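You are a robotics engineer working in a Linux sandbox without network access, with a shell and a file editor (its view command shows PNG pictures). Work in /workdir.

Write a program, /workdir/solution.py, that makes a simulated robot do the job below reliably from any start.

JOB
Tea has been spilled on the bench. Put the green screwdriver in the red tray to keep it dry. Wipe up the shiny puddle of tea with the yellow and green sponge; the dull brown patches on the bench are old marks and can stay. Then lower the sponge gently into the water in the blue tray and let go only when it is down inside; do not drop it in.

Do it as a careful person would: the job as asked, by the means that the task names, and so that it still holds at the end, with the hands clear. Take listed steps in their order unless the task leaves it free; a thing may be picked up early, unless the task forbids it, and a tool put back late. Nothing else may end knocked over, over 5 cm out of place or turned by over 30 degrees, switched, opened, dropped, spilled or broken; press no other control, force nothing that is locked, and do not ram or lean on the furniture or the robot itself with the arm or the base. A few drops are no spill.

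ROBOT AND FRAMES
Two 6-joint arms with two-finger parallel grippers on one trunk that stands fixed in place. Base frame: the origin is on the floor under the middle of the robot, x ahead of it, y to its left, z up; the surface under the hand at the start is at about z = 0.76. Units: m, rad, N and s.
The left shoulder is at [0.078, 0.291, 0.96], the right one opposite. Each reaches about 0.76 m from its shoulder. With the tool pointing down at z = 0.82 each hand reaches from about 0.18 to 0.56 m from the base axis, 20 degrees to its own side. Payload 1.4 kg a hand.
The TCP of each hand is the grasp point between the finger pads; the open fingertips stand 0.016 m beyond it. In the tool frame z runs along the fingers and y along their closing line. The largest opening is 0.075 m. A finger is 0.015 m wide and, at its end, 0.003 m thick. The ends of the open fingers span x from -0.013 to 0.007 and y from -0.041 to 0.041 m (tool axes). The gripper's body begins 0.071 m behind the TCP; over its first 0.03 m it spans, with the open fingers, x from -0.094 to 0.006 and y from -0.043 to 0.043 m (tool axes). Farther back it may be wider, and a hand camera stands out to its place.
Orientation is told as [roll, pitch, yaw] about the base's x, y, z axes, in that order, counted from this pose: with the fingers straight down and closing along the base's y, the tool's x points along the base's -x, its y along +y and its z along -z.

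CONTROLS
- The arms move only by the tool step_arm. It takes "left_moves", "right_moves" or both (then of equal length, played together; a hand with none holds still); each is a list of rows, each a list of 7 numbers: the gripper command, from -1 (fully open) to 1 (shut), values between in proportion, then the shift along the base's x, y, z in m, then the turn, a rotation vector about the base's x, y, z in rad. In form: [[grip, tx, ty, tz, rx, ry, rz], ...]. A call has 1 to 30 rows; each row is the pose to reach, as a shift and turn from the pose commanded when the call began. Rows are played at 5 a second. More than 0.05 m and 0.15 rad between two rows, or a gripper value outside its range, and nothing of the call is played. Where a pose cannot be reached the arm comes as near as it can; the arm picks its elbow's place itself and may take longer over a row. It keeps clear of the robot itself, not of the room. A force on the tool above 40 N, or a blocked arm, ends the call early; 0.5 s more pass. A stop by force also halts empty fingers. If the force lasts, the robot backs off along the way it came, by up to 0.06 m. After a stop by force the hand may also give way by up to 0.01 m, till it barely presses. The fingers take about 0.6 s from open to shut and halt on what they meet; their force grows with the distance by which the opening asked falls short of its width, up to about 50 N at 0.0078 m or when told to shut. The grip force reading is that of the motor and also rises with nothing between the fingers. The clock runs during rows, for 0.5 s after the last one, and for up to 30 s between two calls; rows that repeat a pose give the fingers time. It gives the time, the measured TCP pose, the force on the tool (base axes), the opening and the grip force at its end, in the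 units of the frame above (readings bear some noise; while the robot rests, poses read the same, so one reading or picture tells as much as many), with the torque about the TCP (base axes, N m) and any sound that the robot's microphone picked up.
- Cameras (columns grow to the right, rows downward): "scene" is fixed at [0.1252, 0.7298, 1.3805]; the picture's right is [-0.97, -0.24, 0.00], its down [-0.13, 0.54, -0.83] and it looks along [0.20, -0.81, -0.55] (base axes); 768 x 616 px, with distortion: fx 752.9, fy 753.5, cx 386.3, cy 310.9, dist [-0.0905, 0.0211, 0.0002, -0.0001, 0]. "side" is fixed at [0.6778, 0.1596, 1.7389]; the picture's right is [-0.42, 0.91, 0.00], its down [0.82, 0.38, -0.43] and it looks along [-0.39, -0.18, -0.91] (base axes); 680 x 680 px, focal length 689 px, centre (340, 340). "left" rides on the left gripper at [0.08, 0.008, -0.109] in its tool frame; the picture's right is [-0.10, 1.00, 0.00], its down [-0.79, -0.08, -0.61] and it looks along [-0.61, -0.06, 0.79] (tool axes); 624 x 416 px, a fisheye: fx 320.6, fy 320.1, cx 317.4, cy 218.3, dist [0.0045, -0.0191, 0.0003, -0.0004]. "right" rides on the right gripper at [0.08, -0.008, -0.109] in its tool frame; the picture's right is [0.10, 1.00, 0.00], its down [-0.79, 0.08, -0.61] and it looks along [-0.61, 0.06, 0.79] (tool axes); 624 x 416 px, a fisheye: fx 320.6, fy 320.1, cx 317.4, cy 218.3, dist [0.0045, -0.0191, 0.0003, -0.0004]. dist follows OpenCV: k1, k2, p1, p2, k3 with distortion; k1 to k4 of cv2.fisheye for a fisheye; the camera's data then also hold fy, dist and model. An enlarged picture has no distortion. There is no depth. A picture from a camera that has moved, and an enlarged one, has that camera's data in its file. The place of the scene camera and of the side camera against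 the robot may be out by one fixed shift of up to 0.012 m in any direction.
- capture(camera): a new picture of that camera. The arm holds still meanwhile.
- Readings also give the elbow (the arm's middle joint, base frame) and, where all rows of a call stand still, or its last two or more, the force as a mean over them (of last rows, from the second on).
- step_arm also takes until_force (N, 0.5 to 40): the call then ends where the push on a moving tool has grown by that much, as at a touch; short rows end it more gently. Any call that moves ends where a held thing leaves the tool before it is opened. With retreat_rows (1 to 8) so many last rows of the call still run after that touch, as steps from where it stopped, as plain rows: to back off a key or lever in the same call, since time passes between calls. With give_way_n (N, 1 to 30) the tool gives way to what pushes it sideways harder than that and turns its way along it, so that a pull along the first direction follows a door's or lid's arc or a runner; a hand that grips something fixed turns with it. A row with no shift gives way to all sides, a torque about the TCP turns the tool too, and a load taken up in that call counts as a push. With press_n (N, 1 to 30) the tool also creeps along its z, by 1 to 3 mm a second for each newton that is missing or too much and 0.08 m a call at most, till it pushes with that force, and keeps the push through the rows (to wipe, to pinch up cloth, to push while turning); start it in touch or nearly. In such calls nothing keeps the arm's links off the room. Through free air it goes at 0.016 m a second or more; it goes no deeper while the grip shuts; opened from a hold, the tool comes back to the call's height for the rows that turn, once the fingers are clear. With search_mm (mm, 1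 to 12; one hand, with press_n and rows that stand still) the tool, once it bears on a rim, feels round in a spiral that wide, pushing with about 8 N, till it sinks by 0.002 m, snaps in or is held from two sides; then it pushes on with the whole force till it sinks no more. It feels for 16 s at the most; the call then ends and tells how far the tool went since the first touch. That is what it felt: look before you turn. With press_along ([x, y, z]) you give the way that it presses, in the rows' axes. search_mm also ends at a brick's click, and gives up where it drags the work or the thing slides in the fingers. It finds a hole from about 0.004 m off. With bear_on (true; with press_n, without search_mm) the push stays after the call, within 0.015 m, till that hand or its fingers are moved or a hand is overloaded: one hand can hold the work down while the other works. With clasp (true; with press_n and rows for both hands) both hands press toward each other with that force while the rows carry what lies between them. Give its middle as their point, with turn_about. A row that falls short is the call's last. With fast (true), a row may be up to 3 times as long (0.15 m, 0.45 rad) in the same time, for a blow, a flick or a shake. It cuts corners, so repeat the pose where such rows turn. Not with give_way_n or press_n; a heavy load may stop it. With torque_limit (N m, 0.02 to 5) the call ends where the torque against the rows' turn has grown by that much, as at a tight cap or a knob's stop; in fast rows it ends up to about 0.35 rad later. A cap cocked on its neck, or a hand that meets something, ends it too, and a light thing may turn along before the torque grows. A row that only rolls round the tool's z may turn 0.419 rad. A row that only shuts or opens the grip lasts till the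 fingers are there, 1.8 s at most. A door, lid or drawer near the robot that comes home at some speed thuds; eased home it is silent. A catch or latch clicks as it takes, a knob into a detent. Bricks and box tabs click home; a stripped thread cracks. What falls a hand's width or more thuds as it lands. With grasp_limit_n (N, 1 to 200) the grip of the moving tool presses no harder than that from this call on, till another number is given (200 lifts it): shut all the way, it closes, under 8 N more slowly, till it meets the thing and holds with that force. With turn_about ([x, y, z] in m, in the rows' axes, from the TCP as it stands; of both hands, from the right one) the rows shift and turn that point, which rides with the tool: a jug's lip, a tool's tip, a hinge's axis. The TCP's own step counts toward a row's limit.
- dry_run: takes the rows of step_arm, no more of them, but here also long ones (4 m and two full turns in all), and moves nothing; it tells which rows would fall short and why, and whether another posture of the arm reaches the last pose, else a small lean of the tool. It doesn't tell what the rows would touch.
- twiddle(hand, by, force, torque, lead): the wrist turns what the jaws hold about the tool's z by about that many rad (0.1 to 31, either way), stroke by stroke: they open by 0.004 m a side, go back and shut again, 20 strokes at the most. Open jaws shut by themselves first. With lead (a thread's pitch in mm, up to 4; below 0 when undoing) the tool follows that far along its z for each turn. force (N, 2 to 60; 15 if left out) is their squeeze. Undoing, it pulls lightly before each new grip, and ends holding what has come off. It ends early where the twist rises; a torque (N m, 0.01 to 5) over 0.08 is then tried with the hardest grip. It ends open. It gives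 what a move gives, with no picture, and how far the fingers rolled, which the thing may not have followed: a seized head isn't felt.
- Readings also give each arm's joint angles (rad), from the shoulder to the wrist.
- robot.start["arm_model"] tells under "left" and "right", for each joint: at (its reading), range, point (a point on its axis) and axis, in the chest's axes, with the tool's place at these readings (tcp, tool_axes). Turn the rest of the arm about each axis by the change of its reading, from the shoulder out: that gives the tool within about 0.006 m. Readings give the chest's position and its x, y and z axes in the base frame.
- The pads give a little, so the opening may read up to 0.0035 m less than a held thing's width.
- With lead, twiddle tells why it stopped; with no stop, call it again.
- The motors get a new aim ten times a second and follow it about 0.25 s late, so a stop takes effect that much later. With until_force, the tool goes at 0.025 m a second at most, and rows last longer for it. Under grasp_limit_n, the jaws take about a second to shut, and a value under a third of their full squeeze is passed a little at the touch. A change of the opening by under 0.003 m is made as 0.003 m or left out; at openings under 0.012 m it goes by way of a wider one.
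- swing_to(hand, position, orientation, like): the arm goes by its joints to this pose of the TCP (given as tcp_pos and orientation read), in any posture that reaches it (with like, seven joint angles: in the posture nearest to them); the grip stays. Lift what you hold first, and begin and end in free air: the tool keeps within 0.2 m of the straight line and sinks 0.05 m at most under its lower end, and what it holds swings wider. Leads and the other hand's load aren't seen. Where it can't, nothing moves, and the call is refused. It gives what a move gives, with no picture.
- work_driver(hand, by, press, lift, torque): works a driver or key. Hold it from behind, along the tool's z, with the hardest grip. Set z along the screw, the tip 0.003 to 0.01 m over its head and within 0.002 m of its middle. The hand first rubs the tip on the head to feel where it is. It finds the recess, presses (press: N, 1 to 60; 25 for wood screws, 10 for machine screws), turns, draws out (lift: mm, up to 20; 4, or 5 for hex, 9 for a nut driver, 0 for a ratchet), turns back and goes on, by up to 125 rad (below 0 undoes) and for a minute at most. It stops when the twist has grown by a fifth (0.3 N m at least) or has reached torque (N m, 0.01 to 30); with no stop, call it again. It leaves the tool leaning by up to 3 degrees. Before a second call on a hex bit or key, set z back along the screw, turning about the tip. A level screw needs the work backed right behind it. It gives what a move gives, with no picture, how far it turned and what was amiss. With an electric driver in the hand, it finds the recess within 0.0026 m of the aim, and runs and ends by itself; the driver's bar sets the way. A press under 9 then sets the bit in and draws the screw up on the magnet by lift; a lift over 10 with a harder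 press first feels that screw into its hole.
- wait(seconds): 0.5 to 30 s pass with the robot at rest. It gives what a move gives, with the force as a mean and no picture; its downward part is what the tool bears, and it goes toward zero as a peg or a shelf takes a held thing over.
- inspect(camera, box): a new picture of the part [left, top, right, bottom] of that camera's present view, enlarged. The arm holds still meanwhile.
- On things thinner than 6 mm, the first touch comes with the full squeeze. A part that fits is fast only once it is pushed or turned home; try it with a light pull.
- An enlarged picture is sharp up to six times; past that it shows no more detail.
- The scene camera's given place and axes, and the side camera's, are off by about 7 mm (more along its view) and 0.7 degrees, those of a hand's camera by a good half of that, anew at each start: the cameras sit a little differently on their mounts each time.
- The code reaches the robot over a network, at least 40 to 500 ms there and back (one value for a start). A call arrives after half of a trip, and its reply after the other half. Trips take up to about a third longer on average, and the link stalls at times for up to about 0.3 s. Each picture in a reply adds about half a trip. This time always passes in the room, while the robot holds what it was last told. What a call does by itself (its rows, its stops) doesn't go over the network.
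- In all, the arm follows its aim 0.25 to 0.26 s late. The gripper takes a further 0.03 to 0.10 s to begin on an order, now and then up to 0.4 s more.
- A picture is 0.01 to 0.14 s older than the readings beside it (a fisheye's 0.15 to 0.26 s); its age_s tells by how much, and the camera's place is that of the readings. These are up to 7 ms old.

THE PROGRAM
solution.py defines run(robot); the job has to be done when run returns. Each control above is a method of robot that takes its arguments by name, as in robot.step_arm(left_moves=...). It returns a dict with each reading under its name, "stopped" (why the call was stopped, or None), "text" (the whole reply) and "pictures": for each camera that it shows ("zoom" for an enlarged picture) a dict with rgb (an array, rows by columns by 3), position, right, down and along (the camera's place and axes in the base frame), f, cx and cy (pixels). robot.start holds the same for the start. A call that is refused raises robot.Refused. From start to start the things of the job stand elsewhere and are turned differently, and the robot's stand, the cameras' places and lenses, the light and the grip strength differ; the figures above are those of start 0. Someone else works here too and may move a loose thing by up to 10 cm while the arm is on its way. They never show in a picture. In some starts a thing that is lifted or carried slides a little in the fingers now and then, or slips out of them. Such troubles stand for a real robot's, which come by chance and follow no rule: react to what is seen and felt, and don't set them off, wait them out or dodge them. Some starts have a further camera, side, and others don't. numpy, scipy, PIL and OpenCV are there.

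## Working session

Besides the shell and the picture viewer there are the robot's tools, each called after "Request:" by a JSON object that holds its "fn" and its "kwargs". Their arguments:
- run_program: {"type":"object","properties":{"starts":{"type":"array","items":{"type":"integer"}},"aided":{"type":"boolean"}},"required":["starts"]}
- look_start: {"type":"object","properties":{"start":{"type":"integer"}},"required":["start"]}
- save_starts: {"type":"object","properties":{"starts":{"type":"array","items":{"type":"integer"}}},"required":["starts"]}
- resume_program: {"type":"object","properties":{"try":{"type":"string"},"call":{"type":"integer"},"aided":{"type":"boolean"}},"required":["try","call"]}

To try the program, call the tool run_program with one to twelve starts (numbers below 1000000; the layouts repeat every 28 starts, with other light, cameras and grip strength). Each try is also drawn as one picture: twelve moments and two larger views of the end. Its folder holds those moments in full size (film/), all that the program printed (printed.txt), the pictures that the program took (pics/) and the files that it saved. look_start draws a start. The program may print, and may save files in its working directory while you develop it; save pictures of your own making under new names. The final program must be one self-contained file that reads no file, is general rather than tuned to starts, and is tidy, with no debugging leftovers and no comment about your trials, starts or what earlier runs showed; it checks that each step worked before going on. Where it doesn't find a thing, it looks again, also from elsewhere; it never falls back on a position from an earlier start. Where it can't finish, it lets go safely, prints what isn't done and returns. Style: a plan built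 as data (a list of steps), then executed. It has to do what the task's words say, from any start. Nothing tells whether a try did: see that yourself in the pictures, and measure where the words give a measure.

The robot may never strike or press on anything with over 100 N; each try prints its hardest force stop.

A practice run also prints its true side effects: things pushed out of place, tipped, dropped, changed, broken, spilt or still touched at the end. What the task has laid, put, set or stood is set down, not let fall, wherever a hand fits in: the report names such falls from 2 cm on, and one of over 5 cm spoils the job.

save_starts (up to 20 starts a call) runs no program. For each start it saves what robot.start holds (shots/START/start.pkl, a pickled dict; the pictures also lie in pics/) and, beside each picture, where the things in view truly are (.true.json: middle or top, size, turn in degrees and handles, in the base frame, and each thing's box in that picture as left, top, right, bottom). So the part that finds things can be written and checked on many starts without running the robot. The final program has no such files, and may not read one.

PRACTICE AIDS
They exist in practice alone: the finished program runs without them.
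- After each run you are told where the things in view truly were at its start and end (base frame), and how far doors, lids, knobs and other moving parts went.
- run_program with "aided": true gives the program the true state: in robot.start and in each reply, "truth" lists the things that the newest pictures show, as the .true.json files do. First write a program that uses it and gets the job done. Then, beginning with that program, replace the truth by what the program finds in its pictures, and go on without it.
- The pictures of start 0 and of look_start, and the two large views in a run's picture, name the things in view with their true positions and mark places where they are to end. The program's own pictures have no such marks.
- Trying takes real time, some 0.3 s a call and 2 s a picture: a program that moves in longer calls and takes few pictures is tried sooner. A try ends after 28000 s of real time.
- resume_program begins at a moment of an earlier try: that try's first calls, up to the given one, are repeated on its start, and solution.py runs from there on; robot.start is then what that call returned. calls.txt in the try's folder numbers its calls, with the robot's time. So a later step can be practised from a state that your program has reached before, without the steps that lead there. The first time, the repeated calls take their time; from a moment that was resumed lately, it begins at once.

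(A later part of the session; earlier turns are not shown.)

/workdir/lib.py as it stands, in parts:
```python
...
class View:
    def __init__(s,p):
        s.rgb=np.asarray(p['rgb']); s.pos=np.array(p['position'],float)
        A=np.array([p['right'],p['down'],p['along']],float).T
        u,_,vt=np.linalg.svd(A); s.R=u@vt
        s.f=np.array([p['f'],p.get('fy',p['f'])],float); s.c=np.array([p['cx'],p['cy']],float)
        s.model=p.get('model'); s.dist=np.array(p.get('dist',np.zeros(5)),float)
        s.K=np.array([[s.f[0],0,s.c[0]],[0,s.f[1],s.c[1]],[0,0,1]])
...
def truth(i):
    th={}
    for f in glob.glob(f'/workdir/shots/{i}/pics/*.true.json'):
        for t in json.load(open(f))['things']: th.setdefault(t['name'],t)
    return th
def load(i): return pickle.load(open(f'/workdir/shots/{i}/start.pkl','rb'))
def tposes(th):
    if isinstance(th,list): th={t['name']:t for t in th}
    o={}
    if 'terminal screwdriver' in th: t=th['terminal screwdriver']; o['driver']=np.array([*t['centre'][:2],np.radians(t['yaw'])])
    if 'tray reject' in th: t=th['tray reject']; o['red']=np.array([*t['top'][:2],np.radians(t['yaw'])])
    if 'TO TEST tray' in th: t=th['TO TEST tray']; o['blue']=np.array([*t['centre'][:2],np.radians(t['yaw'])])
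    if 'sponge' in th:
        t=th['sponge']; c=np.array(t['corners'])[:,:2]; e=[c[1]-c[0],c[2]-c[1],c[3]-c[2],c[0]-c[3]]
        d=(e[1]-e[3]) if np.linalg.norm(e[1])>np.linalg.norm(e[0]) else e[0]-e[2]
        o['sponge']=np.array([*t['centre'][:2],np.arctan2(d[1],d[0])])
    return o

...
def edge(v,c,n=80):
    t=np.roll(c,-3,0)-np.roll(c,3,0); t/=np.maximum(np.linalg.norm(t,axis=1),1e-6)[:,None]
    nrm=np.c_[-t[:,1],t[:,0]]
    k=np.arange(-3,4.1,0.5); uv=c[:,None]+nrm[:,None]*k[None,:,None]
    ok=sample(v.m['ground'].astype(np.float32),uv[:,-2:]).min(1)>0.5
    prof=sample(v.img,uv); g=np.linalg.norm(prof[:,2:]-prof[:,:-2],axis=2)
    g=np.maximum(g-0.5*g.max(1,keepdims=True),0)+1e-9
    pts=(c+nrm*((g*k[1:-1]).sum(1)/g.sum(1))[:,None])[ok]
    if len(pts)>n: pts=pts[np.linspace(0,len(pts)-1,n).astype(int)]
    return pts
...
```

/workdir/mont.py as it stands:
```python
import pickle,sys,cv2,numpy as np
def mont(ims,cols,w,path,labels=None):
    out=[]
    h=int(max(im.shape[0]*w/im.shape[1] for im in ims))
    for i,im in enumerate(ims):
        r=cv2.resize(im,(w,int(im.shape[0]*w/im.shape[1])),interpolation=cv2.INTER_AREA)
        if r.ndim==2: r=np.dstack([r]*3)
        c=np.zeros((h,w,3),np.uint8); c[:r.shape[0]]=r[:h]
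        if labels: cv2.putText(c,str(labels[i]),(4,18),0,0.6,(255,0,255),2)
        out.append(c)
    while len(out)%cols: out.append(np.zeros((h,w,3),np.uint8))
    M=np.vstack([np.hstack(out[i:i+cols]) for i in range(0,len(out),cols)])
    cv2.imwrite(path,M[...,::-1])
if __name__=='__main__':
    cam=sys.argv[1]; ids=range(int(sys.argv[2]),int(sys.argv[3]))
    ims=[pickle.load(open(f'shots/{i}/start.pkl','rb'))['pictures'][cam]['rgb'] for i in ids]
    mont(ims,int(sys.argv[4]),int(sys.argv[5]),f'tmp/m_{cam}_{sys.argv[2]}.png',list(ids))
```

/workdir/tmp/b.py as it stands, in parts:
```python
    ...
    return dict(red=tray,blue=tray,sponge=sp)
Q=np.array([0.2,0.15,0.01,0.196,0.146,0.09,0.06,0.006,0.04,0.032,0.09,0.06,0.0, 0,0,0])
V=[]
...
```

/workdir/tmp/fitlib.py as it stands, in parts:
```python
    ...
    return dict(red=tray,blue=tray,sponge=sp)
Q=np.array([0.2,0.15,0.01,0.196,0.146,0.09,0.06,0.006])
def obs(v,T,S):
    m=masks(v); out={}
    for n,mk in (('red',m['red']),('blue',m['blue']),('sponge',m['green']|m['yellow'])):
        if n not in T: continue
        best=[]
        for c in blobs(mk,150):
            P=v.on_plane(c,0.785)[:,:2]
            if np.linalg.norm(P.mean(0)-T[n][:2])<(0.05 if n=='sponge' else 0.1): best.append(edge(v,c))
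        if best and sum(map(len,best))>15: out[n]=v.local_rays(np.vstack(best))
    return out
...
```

View /workdir/tmp/a.png

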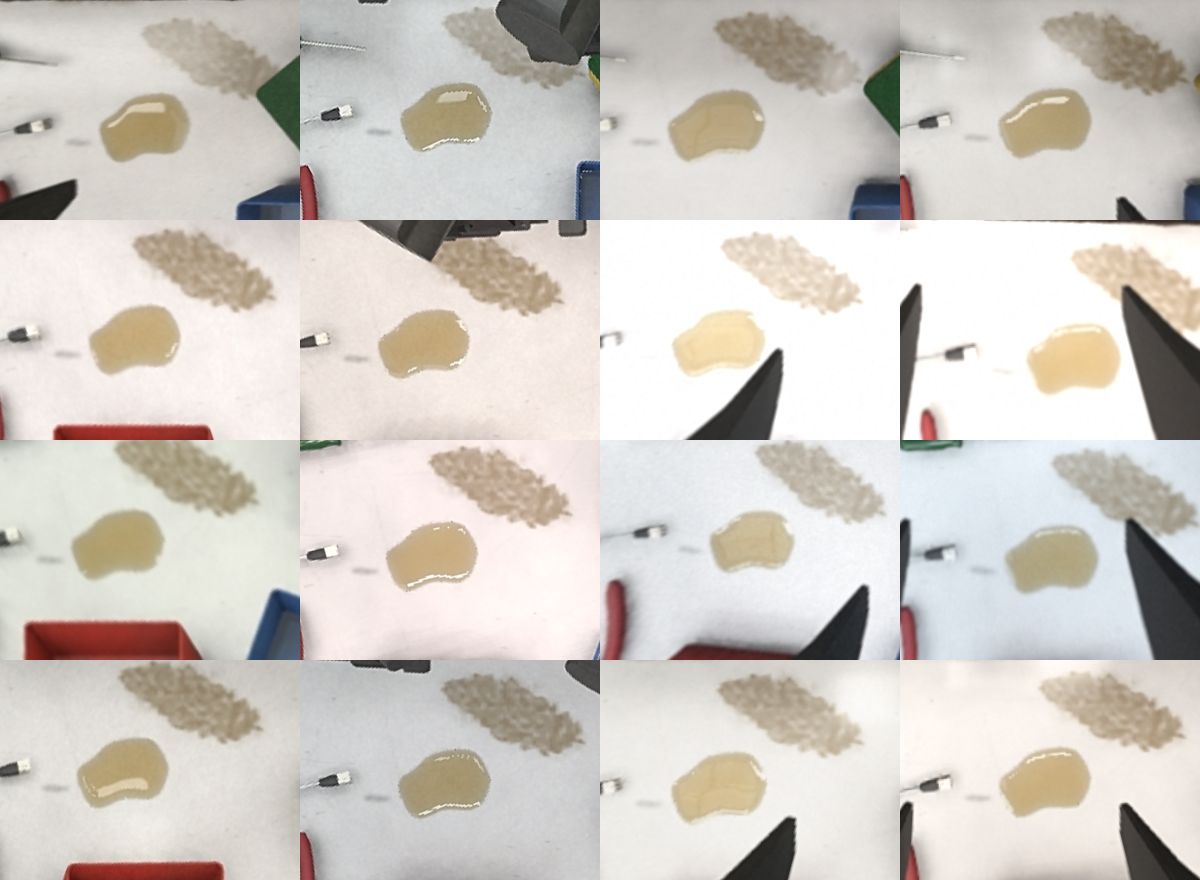

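```bash
cd /workdir; mkdir -p src; cat > src/a_geometry.py <<'E'
"""Put the screwdriver in the red tray, wipe up the tea, lay the sponge in the blue tray.

The trays, the sponge and the screwdriver are found by colour and fitted by their
outlines.  The same fit estimates how far each camera and hand is from its reading,
so moves are planned in true coordinates.  PLAN, at the end, lists the steps.
"""
import cv2
import numpy as np
from scipy.spatial.transform import Rotation

BENCH = 0.76
TRAY = np.array([0.200, 0.150, 0.040])
TRAY_WALL = 0.006
TRAY_FLOOR = 0.003
SPONGE = np.array([0.095, 0.065, 0.032])
HANDLE = np.array([0.063, 0.016, 0.016])
SHAFT = 0.063
FULL_OPENING = 0.075
FINGER_REACH = 0.016
FINGER_TIPS = np.array([[0.0047, -0.0397, 0.016], [0.0047, 0.0397, 0.016]])
HANDS = ("left", "right")
TRAYS = ("red tray", "blue tray")
DOWN = np.diag([-1.0, 1.0, -1.0, 1.0])


class Setback(Exception):
    """A step did not work out; the plan may try it again."""


# ------------------------------------------------------------------ geometry

def wrap(angle, period=2 * np.pi):
    return (angle + period / 2) % period - period / 2


def frame(shift=(0, 0, 0), turn=(0, 0, 0)):
    """Homogeneous poses from shifts and rotation vectors; both may be batches."""
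    shift, turn = np.broadcast_arrays(np.array(shift, float), np.array(turn, float))
    pose = np.zeros(shift.shape[:-1] + (4, 4))
    matrices = Rotation.from_rotvec(turn.reshape(-1, 3).copy()).as_matrix()
    pose[..., :3, :3] = matrices.reshape(shift.shape[:-1] + (3, 3))
    pose[..., :3, 3] = shift
    pose[..., 3, 3] = 1
    return pose


def carry(pose, points):
    return points @ np.swapaxes(pose[..., :3, :3], -1, -2) + pose[..., None, :3, 3]


def turn_of(pose):
    return Rotation.from_matrix(pose[..., :3, :3]).as_rotvec()


def heading(pose):
    return np.arctan2(pose[..., 1, 0], pose[..., 0, 0])


def raised(pose, by):
    return frame((0, 0, by)) @ pose


def backed(pose, by):
    return pose @ frame((0, 0, -by))


def rounded_rectangle(size, radius, z):
    arc = np.linspace(0, np.pi / 2, 5)
    corner = size[:2] / 2 - radius + radius * np.c_[np.cos(arc), np.sin(arc)]
    ring = np.vstack([corner, corner[::-1] * [-1, 1], -corner, corner[::-1] * [1, -1]])
    return np.c_[ring, np.full(len(ring), z)]


def box_distance(points, size):
    """Level distance from a centred rectangle, negative inside it."""
    d = np.abs(points[..., :2]) - size[:2] / 2
    return np.linalg.norm(np.maximum(d, 0), axis=-1) + np.minimum(d.max(-1), 0)


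def handle_outline():
    around = np.linspace(0, 2 * np.pi, 12, endpoint=False)
    sections = ((-0.0315, 0.004), (-0.028, 0.0062), (0.0, 0.0075), (0.028, 0.0062), (0.0315, 0.004))
    return np.vstack([np.c_[np.full(12, x), r * np.cos(around), r * np.sin(around)] for x, r in sections])


# Each thing's frame lies at its middle (the screwdriver's at its handle's), x along its length.
SIZE = {"red tray": TRAY, "blue tray": TRAY, "sponge": SPONGE, "screwdriver": HANDLE}
TRAY_OUTLINE = np.vstack([rounded_rectangle(TRAY, 0.007, z) for z in (-0.017, 0.020)])
OUTLINE = {
    "red tray": TRAY_OUTLINE,
    "blue tray": TRAY_OUTLINE,
    "sponge": np.vstack([rounded_rectangle(SPONGE, 0.0075, 0.016),
                         rounded_rectangle(SPONGE - 0.0016, 0.0075, -0.015)]),
    "screwdriver": handle_outline(),
}
E
cat > src/b_view.py <<'E'


# ------------------------------------------------------------------ pictures

def sample(image, uv):
    uv = np.asarray(uv, np.float32)
    return cv2.remap(image.astype(np.float32), uv[..., 0], uv[..., 1], cv2.INTER_LINEAR)


def disc(radius):
    side = 2 * max(int(round(radius)), 1) + 1
    return cv2.getStructuringElement(cv2.MORPH_ELLIPSE, (side, side))


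def outlines(mask, least_area):
    found, _ = cv2.findContours(mask.astype(np.uint8), cv2.RETR_EXTERNAL, cv2.CHAIN_APPROX_NONE)
    return [c for c in found if cv2.contourArea(c) >= least_area]


def filled(mask):
    out = np.zeros(mask.shape, np.uint8)
    cv2.drawContours(out, outlines(mask, 4), -1, 1, -1)
    return out > 0


def outside_by(rays, points):
    """Angle by which each ray passes outside the convex outline of the points."""
    middle = points.mean(0) / np.linalg.norm(points.mean(0))
    across = np.cross(middle, [0.01, 1.0, 0.01])
    flat = points @ np.c_[across, np.cross(middle, across)] / np.maximum(points @ middle, 1e-3)[:, None]
    hull = points[cv2.convexHull(flat.astype(np.float32), returnPoints=False)[:, 0]]
    normals = np.cross(hull, np.roll(hull, -1, 0))
    normals /= np.maximum(np.linalg.norm(normals, axis=1), 1e-12)[:, None]
    return (rays @ (normals * -np.sign(normals @ middle)[:, None]).T).max(1)


class Grid:
    """A level raster over the bench: rows run along x, columns along y."""

    def __init__(self, low, high, step):
        self.low, self.step = np.array(low, float), step
        self.xy = np.stack(np.meshgrid(np.arange(low[0], high[0], step),
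                                       np.arange(low[1], high[1], step), indexing="ij"), -1)
        self.shape = self.xy.shape[:2]

    def at(self, z):
        return np.dstack([self.xy, np.full(self.shape, z)])

    def cell(self, xy):
        index = np.round((np.asarray(xy)[..., :2] - self.low) / self.step).astype(int)
        return tuple(np.moveaxis(np.clip(index, 0, np.array(self.shape) - 1), -1, 0))


class View:
    """One picture with its lens, its camera's pose and its colour classes."""

    def __init__(self, name, picture):
        self.name = name
        self.model = picture.get("model")
        self.dist = np.array(picture.get("dist", np.zeros(5)), float)
        self.focal = np.array([picture["f"], picture.get("fy", picture["f"])], float)
        self.centre = np.array([picture["cx"], picture["cy"]], float)
        axes = np.array([picture["right"], picture["down"], picture["along"]], float).T
        self.given = frame(picture["position"], Rotation.from_matrix(axes).as_rotvec())
        self.pivot = self.given[:3, 3].copy()
        self.pose = self.given
        self._classify(np.asarray(picture["rgb"]))

    def _classify(self, rgb):
        pixels = rgb[::3, ::3].reshape(-1, 3).astype(float)
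        top = pixels.max(1)
        pale = pixels[(top - pixels.min(1) < 0.2 * top) & (top > 110)]
        white = np.full(3, 220.0)
        if len(pale) > 50:
            white = np.median(pale[pale.mean(1) >= np.percentile(pale.mean(1), 40)], 0)
        self.image = (rgb / white).astype(np.float32)
        smooth = cv2.GaussianBlur(self.image, (0, 0), 0.7)
        self.hue, self.sat, self.val = cv2.split(cv2.cvtColor(smooth, cv2.COLOR_RGB2HSV))
        self.dark = ((self.val < 0.36) & (self.sat < 0.25)) | (self.val < 0.12)
        self.hidden = ((self.val < 0.42) & (self.sat < 0.25)) | (self.val < 0.1)
        self.green = self.coloured(95, 155, 0.22)
        self.yellow = self.coloured(42, 95, 0.42)
        self.mask = {"red tray": self.coloured(-12, 12, 0.35), "blue tray": self.coloured(204, 235, 0.25),
                     "sponge": self.green | self.yellow, "screwdriver": self.green}
        self.ground = ((self.val > 0.45) & (self.sat < 0.35)) | self.coloured(175, 200, 0.2)

    def coloured(self, first_hue, last_hue, least_sat):
        in_band = (self.hue - first_hue) % 360 < last_hue - first_hue
        return in_band & (self.sat > least_sat) & (self.val > 0.1)

    def corrected(self, error):
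        """The camera's pose, given its error as a turn about the pivot and a shift."""
        pose = frame(turn=error[:3])
        pose[:3, 3] = self.pivot + error[3:] - pose[:3, :3] @ self.pivot
        return pose @ self.given

    def rays(self, uv):
        """Unit rays, in the camera's axes, through these pixels."""
        q = (np.asarray(uv, float).reshape(-1, 2) - self.centre) / self.focal
        k = self.dist
        if self.model == "fisheye":
            radius = np.maximum(np.hypot(*q.T), 1e-9)
            angle = radius
            for _ in range(8):
                angle = radius / np.polyval([k[3], k[2], k[1], k[0], 1], angle ** 2)
            return np.c_[q * (np.sin(angle) / radius)[:, None], np.cos(angle)]
        if self.model:
            q = cv2.undistortPoints(q[:, None], np.eye(3), k)[:, 0]
        rays = np.c_[q, np.ones(len(q))]
        return rays / np.linalg.norm(rays, axis=1)[:, None]

    def pixels(self, points):
        x, y, z = np.moveaxis((points - self.pose[:3, 3]) @ self.pose[:3, :3], -1, 0)
        k = self.dist
        if self.model == "fisheye":
            radius = np.maximum(np.hypot(x, y), 1e-9)
            angle = np.arctan2(radius, z)
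            gain = angle * np.polyval([k[3], k[2], k[1], k[0], 1], np.minimum(angle, 1.5) ** 2) / radius
            u, v = x * gain, y * gain
        else:
            x, y = x / np.maximum(z, 1e-3), y / np.maximum(z, 1e-3)
            r2 = np.minimum(x * x + y * y, 1.0)
            gain = np.polyval([k[4], k[1], k[0], 1], r2)
            u = x * gain + 2 * k[2] * x * y + k[3] * (r2 + 2 * x * x)
            v = y * gain + 2 * k[3] * x * y + k[2] * (r2 + 2 * y * y)
        return np.stack([u, v], -1) * self.focal + self.centre

    def scale(self, points):
        """Pixels to the metre at these points."""
        return self.focal[0] / np.linalg.norm(points - self.pose[:3, 3], axis=-1)

    def trust(self, points):
        """1 where the camera looks steeply enough, and from near enough, to place things."""
        offset = self.pose[:3, 3] - points
        distance = np.linalg.norm(offset, axis=-1)
        steep = np.clip((offset[..., 2] / distance - 0.25) / 0.15, 0, 1)
        return steep * np.clip((0.75 - distance) / 0.2, 0, 1) if self.name in HANDS else steep

    def hide(self, balls):
        """Marks the parts of the picture behind these balls (x, y, z, radius) as unseen."""
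        cover = np.zeros(self.hidden.shape, np.uint8)
        ahead = (balls[:, :3] - self.pose[:3, 3]) @ self.pose[:3, 2] > 0.1
        for ball in balls[ahead]:
            u, v = np.clip(self.pixels(ball[:3]), -5000, 5000)
            cv2.circle(cover, (int(u), int(v)), int(ball[3] * self.scale(ball[:3])), 1, -1)
        self.hidden |= (cover > 0) & (self.sat < 0.2)
        self.ground &= ~self.hidden

    def silhouette(self, points, grow=0.0):
        hull = cv2.convexHull(np.clip(self.pixels(points), -2000, 2000).astype(np.int32))
        mask = np.zeros(self.hidden.shape, np.uint8)
        cv2.fillConvexPoly(mask, hull, 1)
        if grow:
            cv2.polylines(mask, [hull], True, 1, int(np.clip(2 * grow * self.scale(points.mean(0)), 1, 120)))
        return mask > 0

    def edge_rays(self, thing, points):
        """Rays along the unhidden outline of the thing expected at these points."""
        mask = self.mask[thing]
        near = self.silhouette(points, 0.025)
        if thing in TRAYS:
            body = cv2.morphologyEx(filled(mask).astype(np.uint8), cv2.MORPH_OPEN,
                                    disc(min(0.009 * self.scale(points.mean(0)), 9)))
            mask = mask & (cv2.dilate(body, disc(2)) > 0)
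        beyond = self.ground if thing in TRAYS else ~self.hidden & ~self.mask["sponge"]
        steps = np.arange(-3, 4.1, 0.5)
        found = []
        for contour in outlines(mask, 25):
            contour = contour[:, 0]
            if near[contour[:, 1], contour[:, 0]].mean() < 0.6:
                continue
            along = np.roll(contour, -3, 0) - np.roll(contour, 3, 0)
            out = np.c_[-along[:, 1], along[:, 0]] / np.maximum(np.hypot(*along.T), 1e-6)[:, None]
            uv = contour[:, None] + out[:, None] * steps[:, None]
            profile = sample(self.image, uv)
            slope = np.linalg.norm(profile[:, 2:] - profile[:, :-2], axis=2)
            slope = np.maximum(slope - 0.5 * slope.max(1, keepdims=True), 1e-9)
            edge = contour + out * (slope @ steps[1:-1] / slope.sum(1))[:, None]
            found.append(edge[sample(beyond, uv[:, -2:]).min(1) > 0.5])
        found = np.vstack(found) if found else np.zeros((0, 2))
        if len(found) < 15:
            return None
        return self.rays(found[np.linspace(0, len(found) - 1, min(len(found) // 2, 70)).astype(int)])
E
cat > src/c_world.py <<'E'


# ------------------------------------------------------------------ estimating the scene

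class Mount:
    """Where a hand's camera truly sits on its gripper, told by the open fingertips."""

    def __init__(self):
        self.shift = np.zeros(3)
        self.always_dark = None

    def learn(self, view, tool):
        self.always_dark = view.dark if self.always_dark is None else self.always_dark & view.dark
        tips = []
        for u, v in view.pixels(carry(tool, FINGER_TIPS)).astype(int):
            window = self.always_dark[v - 35:v + 50, u - 40:u + 40].astype(np.uint8)
            _, labels = cv2.connectedComponents(cv2.morphologyEx(window, cv2.MORPH_OPEN, disc(1)))
            if not labels[-1].any():
                return
            rows, columns = np.nonzero(labels == np.bincount(labels[-1][labels[-1] > 0]).argmax())
            end = columns[rows <= rows.min() + 3]
            if rows.min() == 0 or np.ptp(end) > 12:
                return
            tips.append([end.mean() + u - 40, rows.min() + v - 35])
        camera = np.linalg.inv(tool) @ view.given
        across = [np.eye(3) - np.outer(ray, ray) for ray in view.rays(tips) @ camera[:3, :3].T]
        place = np.linalg.solve(sum(across), sum(a @ tip for a, tip in zip(across, FINGER_TIPS)))
        miss = np.linalg.norm(across[0] @ (place - FINGER_TIPS[0]))
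        if miss < 0.0015 and np.linalg.norm(place - camera[:3, 3]) < 0.02:
            self.shift = place - camera[:3, 3]


def edge_misfit(view, camera, rays, points):
    """How far edge rays miss the outline of the points, in standard deviations."""
    local = (points - camera[:3, 3]) @ camera[:3, :3]
    spread = np.hypot(1.2 / view.focal[0], 0.0012 / np.linalg.norm(local.mean(0)))
    return outside_by(rays, local) / spread


def robust_fit(start, mean, covariance, terms, scales):
    """Gauss-Newton fit of a Gaussian prior and (indices, misfit function) terms."""
    x, prior = start.copy(), np.linalg.inv(covariance)
    information = prior
    for scale in scales:
        information, gradient = prior.copy(), prior @ (x - mean)
        for index, misfit in terms:
            r = misfit(x[index])
            jacobian = np.array([misfit(x[index] + 1e-4 * e) - r for e in np.eye(len(index))]) / 1e-4
            weighted = jacobian / (1 + (r / scale) ** 2)
            information[np.ix_(index, index)] += weighted @ jacobian.T
            gradient[index] += weighted @ r
        x -= np.linalg.solve(information, gradient)
    return x, np.linalg.inv(information)


class World:
    """A joint estimate of the things' places and of the cameras' and hands' errors."""

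    AREA = Grid((0.10, -0.60), (0.95, 0.56), 0.004)
    FIXED_ERROR = np.array([0.007] * 3 + [0.007] * 3)
    HAND_ERROR = np.array([0.035] * 3 + [0.005] * 3)
    THING_DRIFT = np.array([0.002, 0.002, 0.02])
    THING_UNKNOWN = np.array([0.04, 0.04, 0.5])

    def __init__(self):
        cameras = ("scene", "side") + HANDS
        self.slot = {name: np.arange(6) + 6 * i for i, name in enumerate(cameras)}
        self.slot.update({name: np.arange(3) + 24 + 3 * i for i, name in enumerate(SIZE)})
        self.x = np.zeros(36)
        self.cov = np.diag(np.r_[np.tile(self.FIXED_ERROR, 2), np.tile(self.HAND_ERROR, 2),
                                 np.tile(self.THING_UNKNOWN, 4)] ** 2)
        self.known = set()
        self.seen_by = {name: [] for name in SIZE}

    def error(self, camera):
        return self.x[self.slot[camera]]

    def pose(self, thing, place=None):
        x, y, yaw = self.x[self.slot[thing]] if place is None else place
        floor = TRAY_FLOOR if thing not in TRAYS and self.tray_at(self.x[self.slot[thing]]) else 0.0
        return frame((x, y, BENCH + floor + SIZE[thing][2] / 2), (0, 0, yaw))

    def tray_at(self, point):
        for tray in self.known.intersection(TRAYS):
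            local = carry(np.linalg.inv(self.pose(tray)), np.array([[point[0], point[1], BENCH]]))
            if box_distance(local, TRAY)[0] < -TRAY_WALL:
                return tray
        return None

    def forget(self, thing):
        index = self.slot[thing]
        self.cov[index, :] = self.cov[:, index] = 0
        self.cov[index, index] = self.THING_UNKNOWN ** 2
        self.known.discard(thing)

    def hand_moved(self, hand, travel):
        """A hand's error changes with its posture; travel is the joints' change in rad."""
        change = np.repeat([0.004, 0.001], 3) + np.repeat([0.013, 0.0025], 3) * min(travel, 1.5)
        keep = np.ones(len(self.x))
        keep[self.slot[hand]] = np.sqrt(1 - np.minimum(change / self.HAND_ERROR, 0.5) ** 2)
        self.x *= keep
        self.cov *= np.outer(keep, keep)
        self.cov[self.slot[hand], self.slot[hand]] += change ** 2

    def update(self, views, things):
        for view in views:
            view.pose = view.corrected(self.error(view.name))
        present = [thing for thing in things if self._search(thing, views)]
        for thing in present:
            self.cov[self.slot[thing], self.slot[thing]] += self.THING_DRIFT ** 2
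        x, cov = self._fit(views, present, self.x)
        spread = np.sqrt(np.diag(self.cov))
        moved = [t for t in present if (np.abs(x - self.x) / spread)[self.slot[t]].max() > 3]
        if moved:
            for thing in moved:
                self.forget(thing)
            x, cov = self._fit(views, present, x)
        self.x, self.cov = x, cov
        self.known.update(thing for thing in present if self.seen_by[thing])
        for view in views:
            view.pose = view.corrected(self.error(view.name))

    def _fit(self, views, things, x):
        cov = self.cov
        self.seen_by = {name: [] for name in SIZE}
        terms = []
        for view in views:
            for thing in things:
                points = carry(self.pose(thing), OUTLINE[thing])
                rays = view.edge_rays(thing, points) if view.trust(points.mean(0)) > 0.3 else None
                if rays is not None:
                    terms.append((view, thing, rays))
        for scales in ((12, 12, 6, 6, 3, 2, 1, 1), (1, 0.6, 0.6, 0.6)):
            fits = [self._term(*term) for term in terms]
            x, cov = robust_fit(x, self.x, self.cov, fits, scales)
            terms = [term for term, (index, misfit) in zip(terms, fits)
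                     if (np.abs(misfit(x[index])) < 1.2).mean() > 0.4]
        for view, thing, _ in terms:
            self.seen_by[thing].append(view.name)
        return x, cov

    def _term(self, view, thing, rays):
        height = self.pose(thing)[2, 3]

        def misfit(p):
            points = carry(frame((p[6], p[7], height), (0, 0, p[8])), OUTLINE[thing])
            return edge_misfit(view, view.corrected(p[:6]), rays, points)
        return np.r_[self.slot[view.name], self.slot[thing]], misfit

    def _search(self, thing, views):
        """Slides the thing's top over the bench to see whether it has gone elsewhere."""
        grid, size = self.AREA, SIZE[thing]
        points = grid.at(BENCH + (size[2] / 2 if thing == "screwdriver" else size[2]))
        layers = []
        for view in views:
            own = filled(view.mask[thing] if thing in TRAYS else view.green)
            other = (view.ground if thing in TRAYS else ~view.hidden) & ~own
            rim = other - (4.0 * view.mask["sponge"] if thing == "screwdriver" else 0.5 * own)
            maps = sample(np.dstack([1.0 * own - other, rim]), view.pixels(points))
            layers.append(maps * view.trust(points)[..., None].astype(np.float32))
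        total = sum(layers)
        reach = int(np.hypot(*size[:2]) / 2 / grid.step) + 5
        offsets = np.moveaxis(np.mgrid[-reach:reach + 1, -reach:reach + 1], 0, -1) * grid.step
        yaws = np.arange(0, np.pi, np.pi / 18)
        kernels, scores = [], []
        for yaw in yaws:
            d = box_distance(offsets @ frame(turn=(0, 0, yaw))[:2, :2], size)
            inner, outer = d < -0.002, (d > 0.004) & (d < 0.014)
            kernels.append(np.dstack([0.65 * inner / inner.sum(), 0.35 * outer / outer.sum()]))
            scores.append(sum(cv2.filter2D(total[..., i], -1, kernels[-1][..., i]) for i in (0, 1)))
        scores = np.array(scores)
        turn, row, column = np.unravel_index(scores.argmax(), scores.shape)
        patches = [np.pad(layer, ((reach, reach), (reach, reach), (0, 0)))
                   [row:row + 2 * reach + 1, column:column + 2 * reach + 1] for layer in layers]
        found = max((patch * kernels[turn]).sum() for patch in patches) > 0.4
        if thing in self.known:
            x, y, yaw = self.x[self.slot[thing]]
            close = np.linalg.norm(grid.xy - [x, y], axis=-1) < 0.015
            still = scores[np.abs(wrap(yaws - yaw, np.pi)) < 0.2][:, close].max(initial=-1)
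            if still > 0.75 * scores.max() or (not found and still > -0.2):
                return True
        self.forget(thing)
        if found:
            self.x[self.slot[thing]] = *grid.xy[row, column], yaws[turn]
        return found
E
cat > tmp/t_start.py <<'E'
import sys,time; sys.path.insert(0,'/workdir')
import lib
exec(''.join(open(f'/workdir/src/{n}.py').read() for n in('a_geometry','b_view','c_world')))
np.set_printoptions(precision=1,suppress=True,linewidth=170)
cams=sys.argv[1].split(','); E=[]
for i in range(40):
    s=lib.load(i); T=lib.tposes(lib.truth(i)); w=World(); t=time.time(); vs=[]; ms=[]
    for c in cams:
        v=View(c,s['pictures'][c])
        if c in HANDS:
            tool=frame(s[c+'_tcp_pos'],Rotation.from_euler('xyz',s[c+'_orientation']).as_rotvec())@DOWN
            m=Mount(); m.learn(v,tool); v.given[:3,3]+=tool[:3,:3]@m.shift; v.pivot=tool[:3,3]; ms.append(bool(m.shift.any()))
        vs.append(v)
    w.update(vs,list(SIZE)); row=[]
    T['driver'][:2]-=0.0315*np.array([np.cos(T['driver'][2]),np.sin(T['driver'][2])])
    for a,b in(('red tray','red'),('blue tray','blue'),('sponge','sponge'),('screwdriver','driver')):
        d=w.x[w.slot[a]]-T[b]; row.append([d[0]*1000,d[1]*1000,np.degrees(wrap(d[2],np.pi))] if a in w.known else [np.nan]*3)
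    row=np.array(row); E.append(row)
    if np.isnan(row).any() or np.abs(row[:,:2]).max()>11 or np.abs(row[:,2]).max()>4 or not all(ms): print(i,*row,[len(x) for x in w.seen_by.values()],ms,round(time.time()-t,1))
print(np.nanmean(E,0).ravel(),np.nanstd(E,0).ravel(),time.time()-t,sep='\n')
E
python3 tmp/t_start.py scene,side,left,right; python3 tmp/t_start.py scene,left,right
```

```text
2 [-1.2 -2.2  0.5] [ 0.2 -1.4  0.1] [-1.6 -1.5  0.2] [nan nan nan] [4, 3, 3, 0] [True, False] 1.0
12 [ 3.4 -1.4  0. ] [3.6 0.3 0.3] [2.1 0.9 0.1] [nan nan nan] [4, 4, 4, 0] [True, True] 0.9
13 [-0.8 -0.3 -0. ] [-1.4  1.3  0.1] [-3.9  1.7  0.2] [nan nan nan] [4, 3, 4, 0] [True, True] 0.9
14 [-2.3  1.4 -0.2] [-2.3  3.1 -0.3] [-3.2  3.9 -0.3] [nan nan nan] [4, 4, 4, 0] [True, True] 0.9
29 [2.5 2.3 0.3] [2.6 4.4 0.2] [1.1 3.7 0.4] [nan nan nan] [4, 4, 4, 0] [True, True] 1.0
30 [2.4 4.2 0.7] [2.8 6.4 0.2] [0.7 5.7 0.5] [nan nan nan] [4, 3, 3, 0] [True, True] 1.0
36 [-0.9  1.7 -0.5] [ 0.5  3.9 -0.1] [-0.8  6.   0. ] [nan nan nan] [4, 4, 4, 0] [True, True] 1.0
[ 1.6  1.8  0.2  1.4  3.3  0.2 -0.4  3.2  0.2  0.2  0.4  0. ]
[2.  2.5 0.3 2.2 2.6 0.4 2.1 2.6 0.3 2.  3.3 1.3]
0.9499504566192627
2 [-1.4 -0.4  0.6] [0.1 0.2 0.1] [-1.7 -0.3  0.3] [-4.  -2.5  2. ] [3, 2, 2, 3] [True, False] 0.7
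4 [ 0.8  3.5 -0.5] [ 2.4  4.8 -0.8] [ 1.   6.6 -0.5] [nan nan nan] [2, 2, 2, 0] [True, True] 0.7
10 [2.3 2.7 0.4] [-33.3  -3.6 -88.7] [-1.5  4.4  0.2] [nan nan nan] [3, 1, 3, 0] [True, True] 0.8
12 [ 3.8 -1.7  0.1] [ 4.  -0.3  0.1] [2.  0.5 0.1] [nan nan nan] [3, 3, 3, 0] [True, True] 0.8
13 [-1.9  0.1 -0.2] [-1.5  1.7 -0.2] [-3.4  3.   0.1] [nan nan nan] [3, 3, 3, 0] [True, True] 0.8
18 [2.9 0.2 0.6] [1.  2.2 1. ] [-0.7  0.1  0.6] [nan nan nan] [3, 2, 3, 0] [True, True] 0.8
24 [ 1.1 -2.2  0.5] [ 0.2 -0.6 -0.2] [-1.3 -1.1  0.6] [nan nan nan] [3, 3, 3, 0] [True, True] 0.8
25 [ 2.1 -3.3 -0.1] [ 2.7 -0.9 -0.1] [ 1.1  0.3 -0.3] [nan nan nan] [3, 3, 3, 0] [True, True] 0.8
30 [2.5 4.6 0.8] [2.4 7.3 0.2] [0.6 6.1 0.8] [nan nan nan] [3, 2, 2, 0] [True, True] 0.8
[ 1.6  1.9  0.2  0.5  3.3 -2.1 -0.4  3.2  0.2 -0.1  0.7  0.2]
[ 2.   2.8  0.4  5.8  3.  13.9  2.   2.8  0.5  3.   3.3  1.1]
0.8368878364562988
```

```bash
cd /workdir; python3 - <<'E'
import re
p='src/c_world.py'; s=open(p).read()
old=s[s.index('        """Slides the thing'):s.index('        total = sum(layers)')]
new='''        """Slides the thing's footprint over the bench to see whether it has gone elsewhere."""
        grid, size = self.AREA, SIZE[thing]
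        levels = [grid.at(BENCH + z) for z in np.unique(OUTLINE[thing][:, 2])[[0, -1]] + size[2] / 2]
        if thing == "screwdriver":
            levels = [grid.at(BENCH + size[2] / 2)]
        layers = []
        for view in views:
            own = filled(view.mask[thing])
            other = (view.ground if thing in TRAYS else ~view.hidden) & ~own
            maps = np.array([sample(np.dstack([own, other]), view.pixels(level)) for level in levels])
            own, other = maps[..., 0].min(0), maps[..., 1].max(0)
            if thing == "sponge":
                own *= sample(view.green, view.pixels(levels[-1]))
            trust = view.trust(levels[0]).astype(np.float32)
            layers.append(np.dstack([own - other, other - own]) * trust[..., None])
'''
s=s.replace(old,new)
old=s[s.index('        present = [thing for thing in things if self._search'):s.index('        x, cov = self._fit(views, present, self.x)')]
new='''        present = [thing for thing in things if thing != "screwdriver" and self._search(thing, views)]
        if "screwdriver" in things:
            x, _ = self._fit(views, present, self.x)
            for view in views:
                view.pose = view.corrected(x[self.slot[view.name]])
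            present += ["screwdriver"] * self._search("screwdriver", views)
        for thing in present:
            self.cov[self.slot[thing], self.slot[thing]] += self.THING_DRIFT ** 2
'''
s=s.replace(old,new)
s=s.replace("found = max((patch * kernels[turn]).sum() for patch in patches) > 0.4","found = bool(max((patch * kernels[turn]).sum() for patch in patches) > 0.4)")
open(p,'w').write(s)
p='src/b_view.py'; s=open(p).read()
s=s.replace('''"sponge": self.green | self.yellow, "screwdriver": self.green}
''','''"sponge": self.green | self.yellow, "screwdriver": self._slim_green()}
''')
s=s.replace('''    def coloured(self, first_hue''','''    def _slim_green(self):
        """The green patches that are too slim for the sponge and have no yellow side."""
        count, labels, stats, middles = cv2.connectedComponentsWithStats(self.green.astype(np.uint8))
        depth = cv2.distanceTransform(self.green.astype(np.uint8), cv2.DIST_L2, 3)
        beside_yellow = cv2.dilate(cv2.erode(self.yellow.astype(np.uint8), disc(1)), disc(3)) > 0
        slim = np.zeros(count, bool)
        for i in np.flatnonzero(stats[1:, cv2.CC_STAT_AREA] > 12) + 1:
            patch = labels == i
            fall = -(self.given[:3, :3] @ self.rays(middles[i])[0])[2]
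            distance = (self.given[2, 3] - BENCH) / max(fall, 0.1)
            slim[i] = depth[patch].max() * distance / self.focal[0] < 0.015 and beside_yellow[patch].sum() < 10
        return slim[labels]

    def coloured(self, first_hue''')
open(p,'w').write(s)
E
python3 tmp/t_start.py scene,side,left,right; python3 tmp/t_start.py scene,left,right;  python3 tmp/t_start.py scene
```

```text
2 [-1.3 -2.4  0.5] [ 0.1 -1.6  0.1] [-1.6 -1.6  0.2] [-4.  -4.1  1.1] [4, 3, 3, 4] [True, False] 1.2
[ 1.7  1.8  0.2  1.5  3.4  0.2 -0.3  3.2  0.2 -0.1  0.3  0. ]
[2.  2.5 0.3 2.2 2.6 0.3 2.1 2.6 0.3 2.4 3.2 1.2]
1.1863245964050293
2 [-1.3 -0.6  0.6] [0.2 0.1 0.1] [-1.6 -0.5  0.3] [-4.  -2.6  2.1] [3, 2, 2, 3] [True, False] 0.8
37 [0.5 7.2 0.1] [nan nan nan] [-0.4  8.6  0.2] [0.2 4.5 1. ] [3, 0, 3, 2] [True, True] 1.1
[ 1.9  1.9  0.2  1.7  3.4  0.2 -0.   3.2  0.2  0.3  0.3  0.1]
[2.1 2.7 0.4 2.3 2.8 0.4 2.2 2.8 0.4 2.9 3.5 1.3]
1.1700077056884766
1 [-12.8   8.5   0.2] [-13.   10.    0.1] [-14.3   9.9   0.4] [-16.5   6.3  -1.4] [1, 1, 1, 1] [] 0.7
2 [-10.7  -6.6   0.5] [-9.1 -5.6  0.1] [-10.6  -6.5   0.4] [-14.3  -9.3   1.6] [1, 1, 1, 1] [] 0.7
4 [ 1.7  7.9 -0.7] [ 3.5  8.8 -0.8] [ 2.4 11.6 -1. ] [-3.6 11.5 -1.7] [1, 1, 1, 1] [] 0.7
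6 [-8.8  2.5 -0.4] [-7.2  3.3 -0.2] [-8.5  4.8 -0.8] [-14.3   3.8  -3.8] [1, 1, 1, 1] [] 0.7
7 [-12.4  11.2   0.4] [-14.9  13.1   0.7] [-17.4  12.1   0.5] [-13.6  10.6   3. ] [1, 1, 1, 1] [] 0.7
8 [-15.5   3.1   0.2] [-17.7   4.    0.7] [-20.3   5.1   0.2] [-18.9  -0.2  -2.9] [1, 1, 1, 1] [] 0.7
11 [11.2 -1.5 -0.1] [12.2 -0.2  0.1] [11.7  0.  -0.2] [ 8.4 -0.2  1. ] [1, 1, 1, 1] [] 0.7
13 [-10.1 -15.    0.3] [-10.8 -13.5   0.3] [-13.2 -14.7   1.1] [-13.  -20.   -1.1] [1, 1, 1, 1] [] 0.7
14 [-13.9   1.5   0. ] [-14.7   3.   -0.3] [-16.    3.4  -0.5] [-19.2   2.3   0.9] [1, 1, 1, 1] [] 0.7
17 [-10.3  -5.6   0.9] [-14.2  -5.6   0.8] [-15.6  -8.5   1.5] [-10.5  -9.3   0.2] [1, 1, 1, 1] [] 0.7
18 [-5.  -7.3  0.7] [-7.8 -5.4  1.2] [-9.4 -8.3  0.7] [ -5.8 -14.5   3.1] [1, 1, 1, 1] [] 0.7
20 [ 9.6 -2.6  0.2] [ 8.  -1.8  0.7] [ 8.3 -2.1  0.2] [12.1 -3.5  1.3] [1, 1, 1, 1] [] 0.7
21 [ 7.2 15.3 -0.4] [ 9.4 17.5 -0.2] [ 4.9 19.3 -0.2] [ 3.6 14.5  3.1] [1, 1, 1, 1] [] 0.7
23 [13.1  7.4 -0.4] [15.8  8.9 -0.4] [14.8 12.5 -1.1] [6.7 9.4 2.4] [1, 1, 1, 1] [] 0.7
24 [-11.4  10.7  -0. ] [-11.4  12.5  -0.6] [-12.7  13.3   0.4] [-14.1  10.2  -2. ] [1, 1, 1, 1] [] 0.7
25 [  5.1 -11.1   0.1] [ 5.  -9.2  0.1] [ 4.3 -8.7 -0.2] [  3.3 -17.5  -0.5] [1, 1, 1, 1] [] 0.7
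28 [ 4.7 -5.5  0.6] [ 2.  -5.7  0.1] [ 0.6 -7.4  0.7] [  1.7 -12.3   2.7] [1, 1, 1, 1] [] 0.7
29 [14.2  4.9 -0. ] [15.7  7.  -0.2] [14.8  6.6  0.1] [12.   4.8 -0.9] [1, 1, 1, 1] [] 0.7
30 [ 2.4 20.3  0.4] [ 3.1 22.1 -0.2] [ 0.8 22.9  0.7] [ 1.5 21.6  0.4] [1, 1, 1, 1] [] 0.7
31 [ 0.2 16.8  0.4] [-0.4 19.4  0.4] [-2.2 17.6  0.6] [ 0.1 16.2  0.7] [1, 1, 1, 1] [] 0.7
34 [-8.6 -7.1  0.9] [-11.5  -6.2   1.1] [-12.4 -10.3   1.1] [-10.1 -12.5   2.3] [1, 1, 1, 1] [] 0.7
36 [-5.8 -2.5 -0.5] [-4.4 -0.4 -0.1] [-5.3  1.8 -0.1] [-11.6  -2.6  -2. ] [1, 1, 1, 1] [] 0.7
38 [ -6.  -19.5   0.6] [nan nan nan] [nan nan nan] [ -7.1 -23.5   1.9] [1, 0, 0, 1] [] 0.6
[-1.6  0.7  0.2 -2.1  2.5  0.3 -3.4  2.1  0.3 -3.5 -1.1  0.3]
[7.8 8.1 0.4 8.4 7.8 0.5 8.6 8.4 0.6 8.5 9.7 1.7]
0.7022755146026611
```

```bash
cd /workdir; cat > tmp/a.py <<'E'
import sys,time; sys.path.insert(0,'/workdir')
import lib
from mont import mont
exec(''.join(open(f'/workdir/src/{n}.py').read() for n in('a_geometry','b_view','c_world')))
ims=[]
for i in(37,38):
    s=lib.load(i); v=View('scene',s['pictures']['scene']); m=np.zeros_like(s['pictures']['scene']['rgb']); m[v.ground]=120; m[v.hidden]=40
    for k,c in(('red tray',(255,0,0)),('blue tray',(0,0,255)),('sponge',(255,255,0)),('screwdriver',(0,255,0))): m[v.mask[k]]=c
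    ims+=[s['pictures']['scene']['rgb'],m]
mont(ims,4,400,'tmp/a.png')
E
python3 tmp/a.py
```

```text
(no output)
```

View /workdir/tmp/a.png

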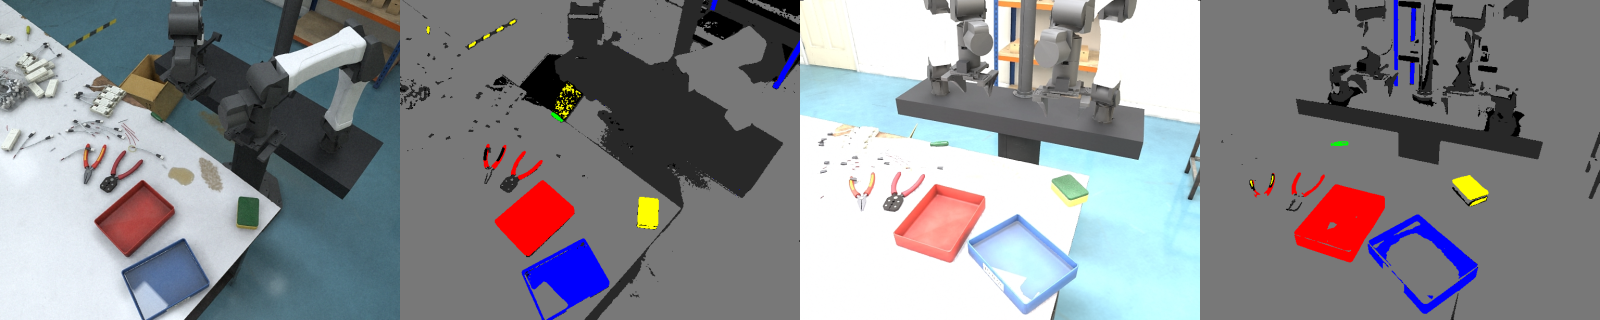

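Request:
{"fn": "save_starts", "kwargs": {"starts": [40,41,42,43,44,45,46,47,48,49,50,51,52,53,54,55,56,57,58,59]}}

```text
shots/40: start.pkl, pics/000_scene.true.json, pics/000_right.true.json, pics/000_left.true.json, pics/000_side.true.json
shots/41: start.pkl, pics/000_scene.true.json, pics/000_right.true.json, pics/000_left.true.json, pics/000_side.true.json
shots/42: start.pkl, pics/000_scene.true.json, pics/000_right.true.json, pics/000_left.true.json, pics/000_side.true.json
shots/43: start.pkl, pics/000_scene.true.json, pics/000_right.true.json, pics/000_left.true.json, pics/000_side.true.json
shots/44: start.pkl, pics/000_scene.true.json, pics/000_right.true.json, pics/000_left.true.json, pics/000_side.true.json
shots/45: start.pkl, pics/000_scene.true.json, pics/000_right.true.json, pics/000_left.true.json, pics/000_side.true.json
shots/46: start.pkl, pics/000_scene.true.json, pics/000_right.true.json, pics/000_left.true.json, pics/000_side.true.json
shots/47: start.pkl, pics/000_scene.true.json, pics/000_right.true.json, pics/000_left.true.json, pics/000_side.true.json
shots/48: start.pkl, pics/000_scene.true.json, pics/000_right.true.json, pics/000_left.true.json, pics/000_side.true.json
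shots/49: start.pkl, pics/000_scene.true.json, pics/000_right.true.json, pics/000_left.true.json, pics/000_side.true.json
shots/50: start.pkl, pics/000_scene.true.json, pics/000_right.true.json, pics/000_left.true.json, pics/000_side.true.json
shots/51: start.pkl, pics/000_scene.true.json, pics/000_right.true.json, pics/000_left.true.json, pics/000_side.true.json
shots/52: start.pkl, pics/000_scene.true.json, pics/000_right.true.json, pics/000_left.true.json, pics/000_side.true.json
shots/53: start.pkl, pics/000_scene.true.json, pics/000_right.true.json, pics/000_left.true.json, pics/000_side.true.json
shots/54: start.pkl, pics/000_scene.true.json, pics/000_right.true.json, pics/000_left.true.json, pics/000_side.true.json
shots/55: start.pkl, pics/000_scene.true.json, pics/000_right.true.json, pics/000_left.true.json, pics/000_side.true.json
shots/56: start.pkl, pics/000_scene.true.json, pics/000_right.true.json, pics/000_left.true.json, pics/000_side.true.json
shots/57: start.pkl, pics/000_scene.true.json, pics/000_right.true.json, pics/000_left.true.json, pics/000_side.true.json
shots/58: start.pkl, pics/000_scene.true.json, pics/000_right.true.json, pics/000_left.true.json, pics/000_side.true.json
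shots/59: start.pkl, pics/000_scene.true.json, pics/000_right.true.json, pics/000_left.true.json, pics/000_side.true.json
```

Request:
{"fn": "save_starts", "kwargs": {"starts": [60,61,62,63,64,65,66,67,68,69,70,71,72,73,74,75,76,77,78,79]}}

```text
shots/60: start.pkl, pics/000_scene.true.json, pics/000_right.true.json, pics/000_left.true.json, pics/000_side.true.json
shots/61: start.pkl, pics/000_scene.true.json, pics/000_right.true.json, pics/000_left.true.json, pics/000_side.true.json
shots/62: start.pkl, pics/000_scene.true.json, pics/000_right.true.json, pics/000_left.true.json, pics/000_side.true.json
shots/63: start.pkl, pics/000_scene.true.json, pics/000_right.true.json, pics/000_left.true.json, pics/000_side.true.json
shots/64: start.pkl, pics/000_scene.true.json, pics/000_right.true.json, pics/000_left.true.json, pics/000_side.true.json
shots/65: start.pkl, pics/000_scene.true.json, pics/000_right.true.json, pics/000_left.true.json, pics/000_side.true.json
shots/66: start.pkl, pics/000_scene.true.json, pics/000_right.true.json, pics/000_left.true.json, pics/000_side.true.json
shots/67: start.pkl, pics/000_scene.true.json, pics/000_right.true.json, pics/000_left.true.json, pics/000_side.true.json
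shots/68: start.pkl, pics/000_scene.true.json, pics/000_right.true.json, pics/000_left.true.json, pics/000_side.true.json
shots/69: start.pkl, pics/000_scene.true.json, pics/000_right.true.json, pics/000_left.true.json, pics/000_side.true.json
shots/70: start.pkl, pics/000_scene.true.json, pics/000_right.true.json, pics/000_left.true.json, pics/000_side.true.json
shots/71: start.pkl, pics/000_scene.true.json, pics/000_right.true.json, pics/000_left.true.json, pics/000_side.true.json
shots/72: start.pkl, pics/000_scene.true.json, pics/000_right.true.json, pics/000_left.true.json, pics/000_side.true.json
shots/73: start.pkl, pics/000_scene.true.json, pics/000_right.true.json, pics/000_left.true.json, pics/000_side.true.json
shots/74: start.pkl, pics/000_scene.true.json, pics/000_right.true.json, pics/000_left.true.json, pics/000_side.true.json
shots/75: start.pkl, pics/000_scene.true.json, pics/000_right.true.json, pics/000_left.true.json, pics/000_side.true.json
shots/76: start.pkl, pics/000_scene.true.json, pics/000_right.true.json, pics/000_left.true.json, pics/000_side.true.json
shots/77: start.pkl, pics/000_scene.true.json, pics/000_right.true.json, pics/000_left.true.json, pics/000_side.true.json
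shots/78: start.pkl, pics/000_scene.true.json, pics/000_right.true.json, pics/000_left.true.json, pics/000_side.true.json
shots/79: start.pkl, pics/000_scene.true.json, pics/000_right.true.json, pics/000_left.true.json, pics/000_side.true.json
```

```bash
cd /workdir; sed -i "s/('sponge',m\['green'\]|m\['yellow'\])/('sponge',m['green'])/; s/ok=sample(v.m\['ground'\].astype(np.float32),uv\[:,-2:\])/ok=sample((v.m['ground']|v.m['yellow']).astype(np.float32),uv[:,-2:])/" tmp/fitlib.py lib.py; sed -i 's/0.04,0.032,0.09,0.06,0.0, 0,0,0\])/0.037,0.0295,0.095,0.065,0.022, 0,0,0])/; s/0.196,0.146,0.09,0.06,0.006/0.2,0.15,0.095,0.065,0.007/' tmp/b.py; python3 tmp/b.py | sed -n '4,5p;24,30p'
```

```text
6128.98937749287 [ 0.1994  0.1496  0.0073  0.1995  0.1491  0.0948  0.065   0.008   0.0369  0.0293  0.0949  0.0651  0.0236 -0.0022 -0.0033  0.    ]
5901.8080218931445 [ 0.1994  0.1496  0.0072  0.1994  0.149   0.0948  0.065   0.008   0.0369  0.0292  0.0949  0.0651  0.0236 -0.0022 -0.0033  0.    ]
left 17 [ 0.5 -0.6  0.1 -0.1  1.6 -1.3] [1.4 2.2 1.8 3.2 3.9 3.1]
right 15 [-0.3  0.6 -0.3  2.3 -2.4 -5.1] [1.7 1.4 1.7 5.1 4.  3.3]
scene 20 [ 0.1 -0.1 -0.2  0.6 -0.4 -3.9] [0.4 0.3 0.6 9.9 5.3 7. ]
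side 19 [ 0.1  0.   0.   4.8 -2.3 -4.3] [0.2 0.2 0.2 4.1 4.6 7.2]
```

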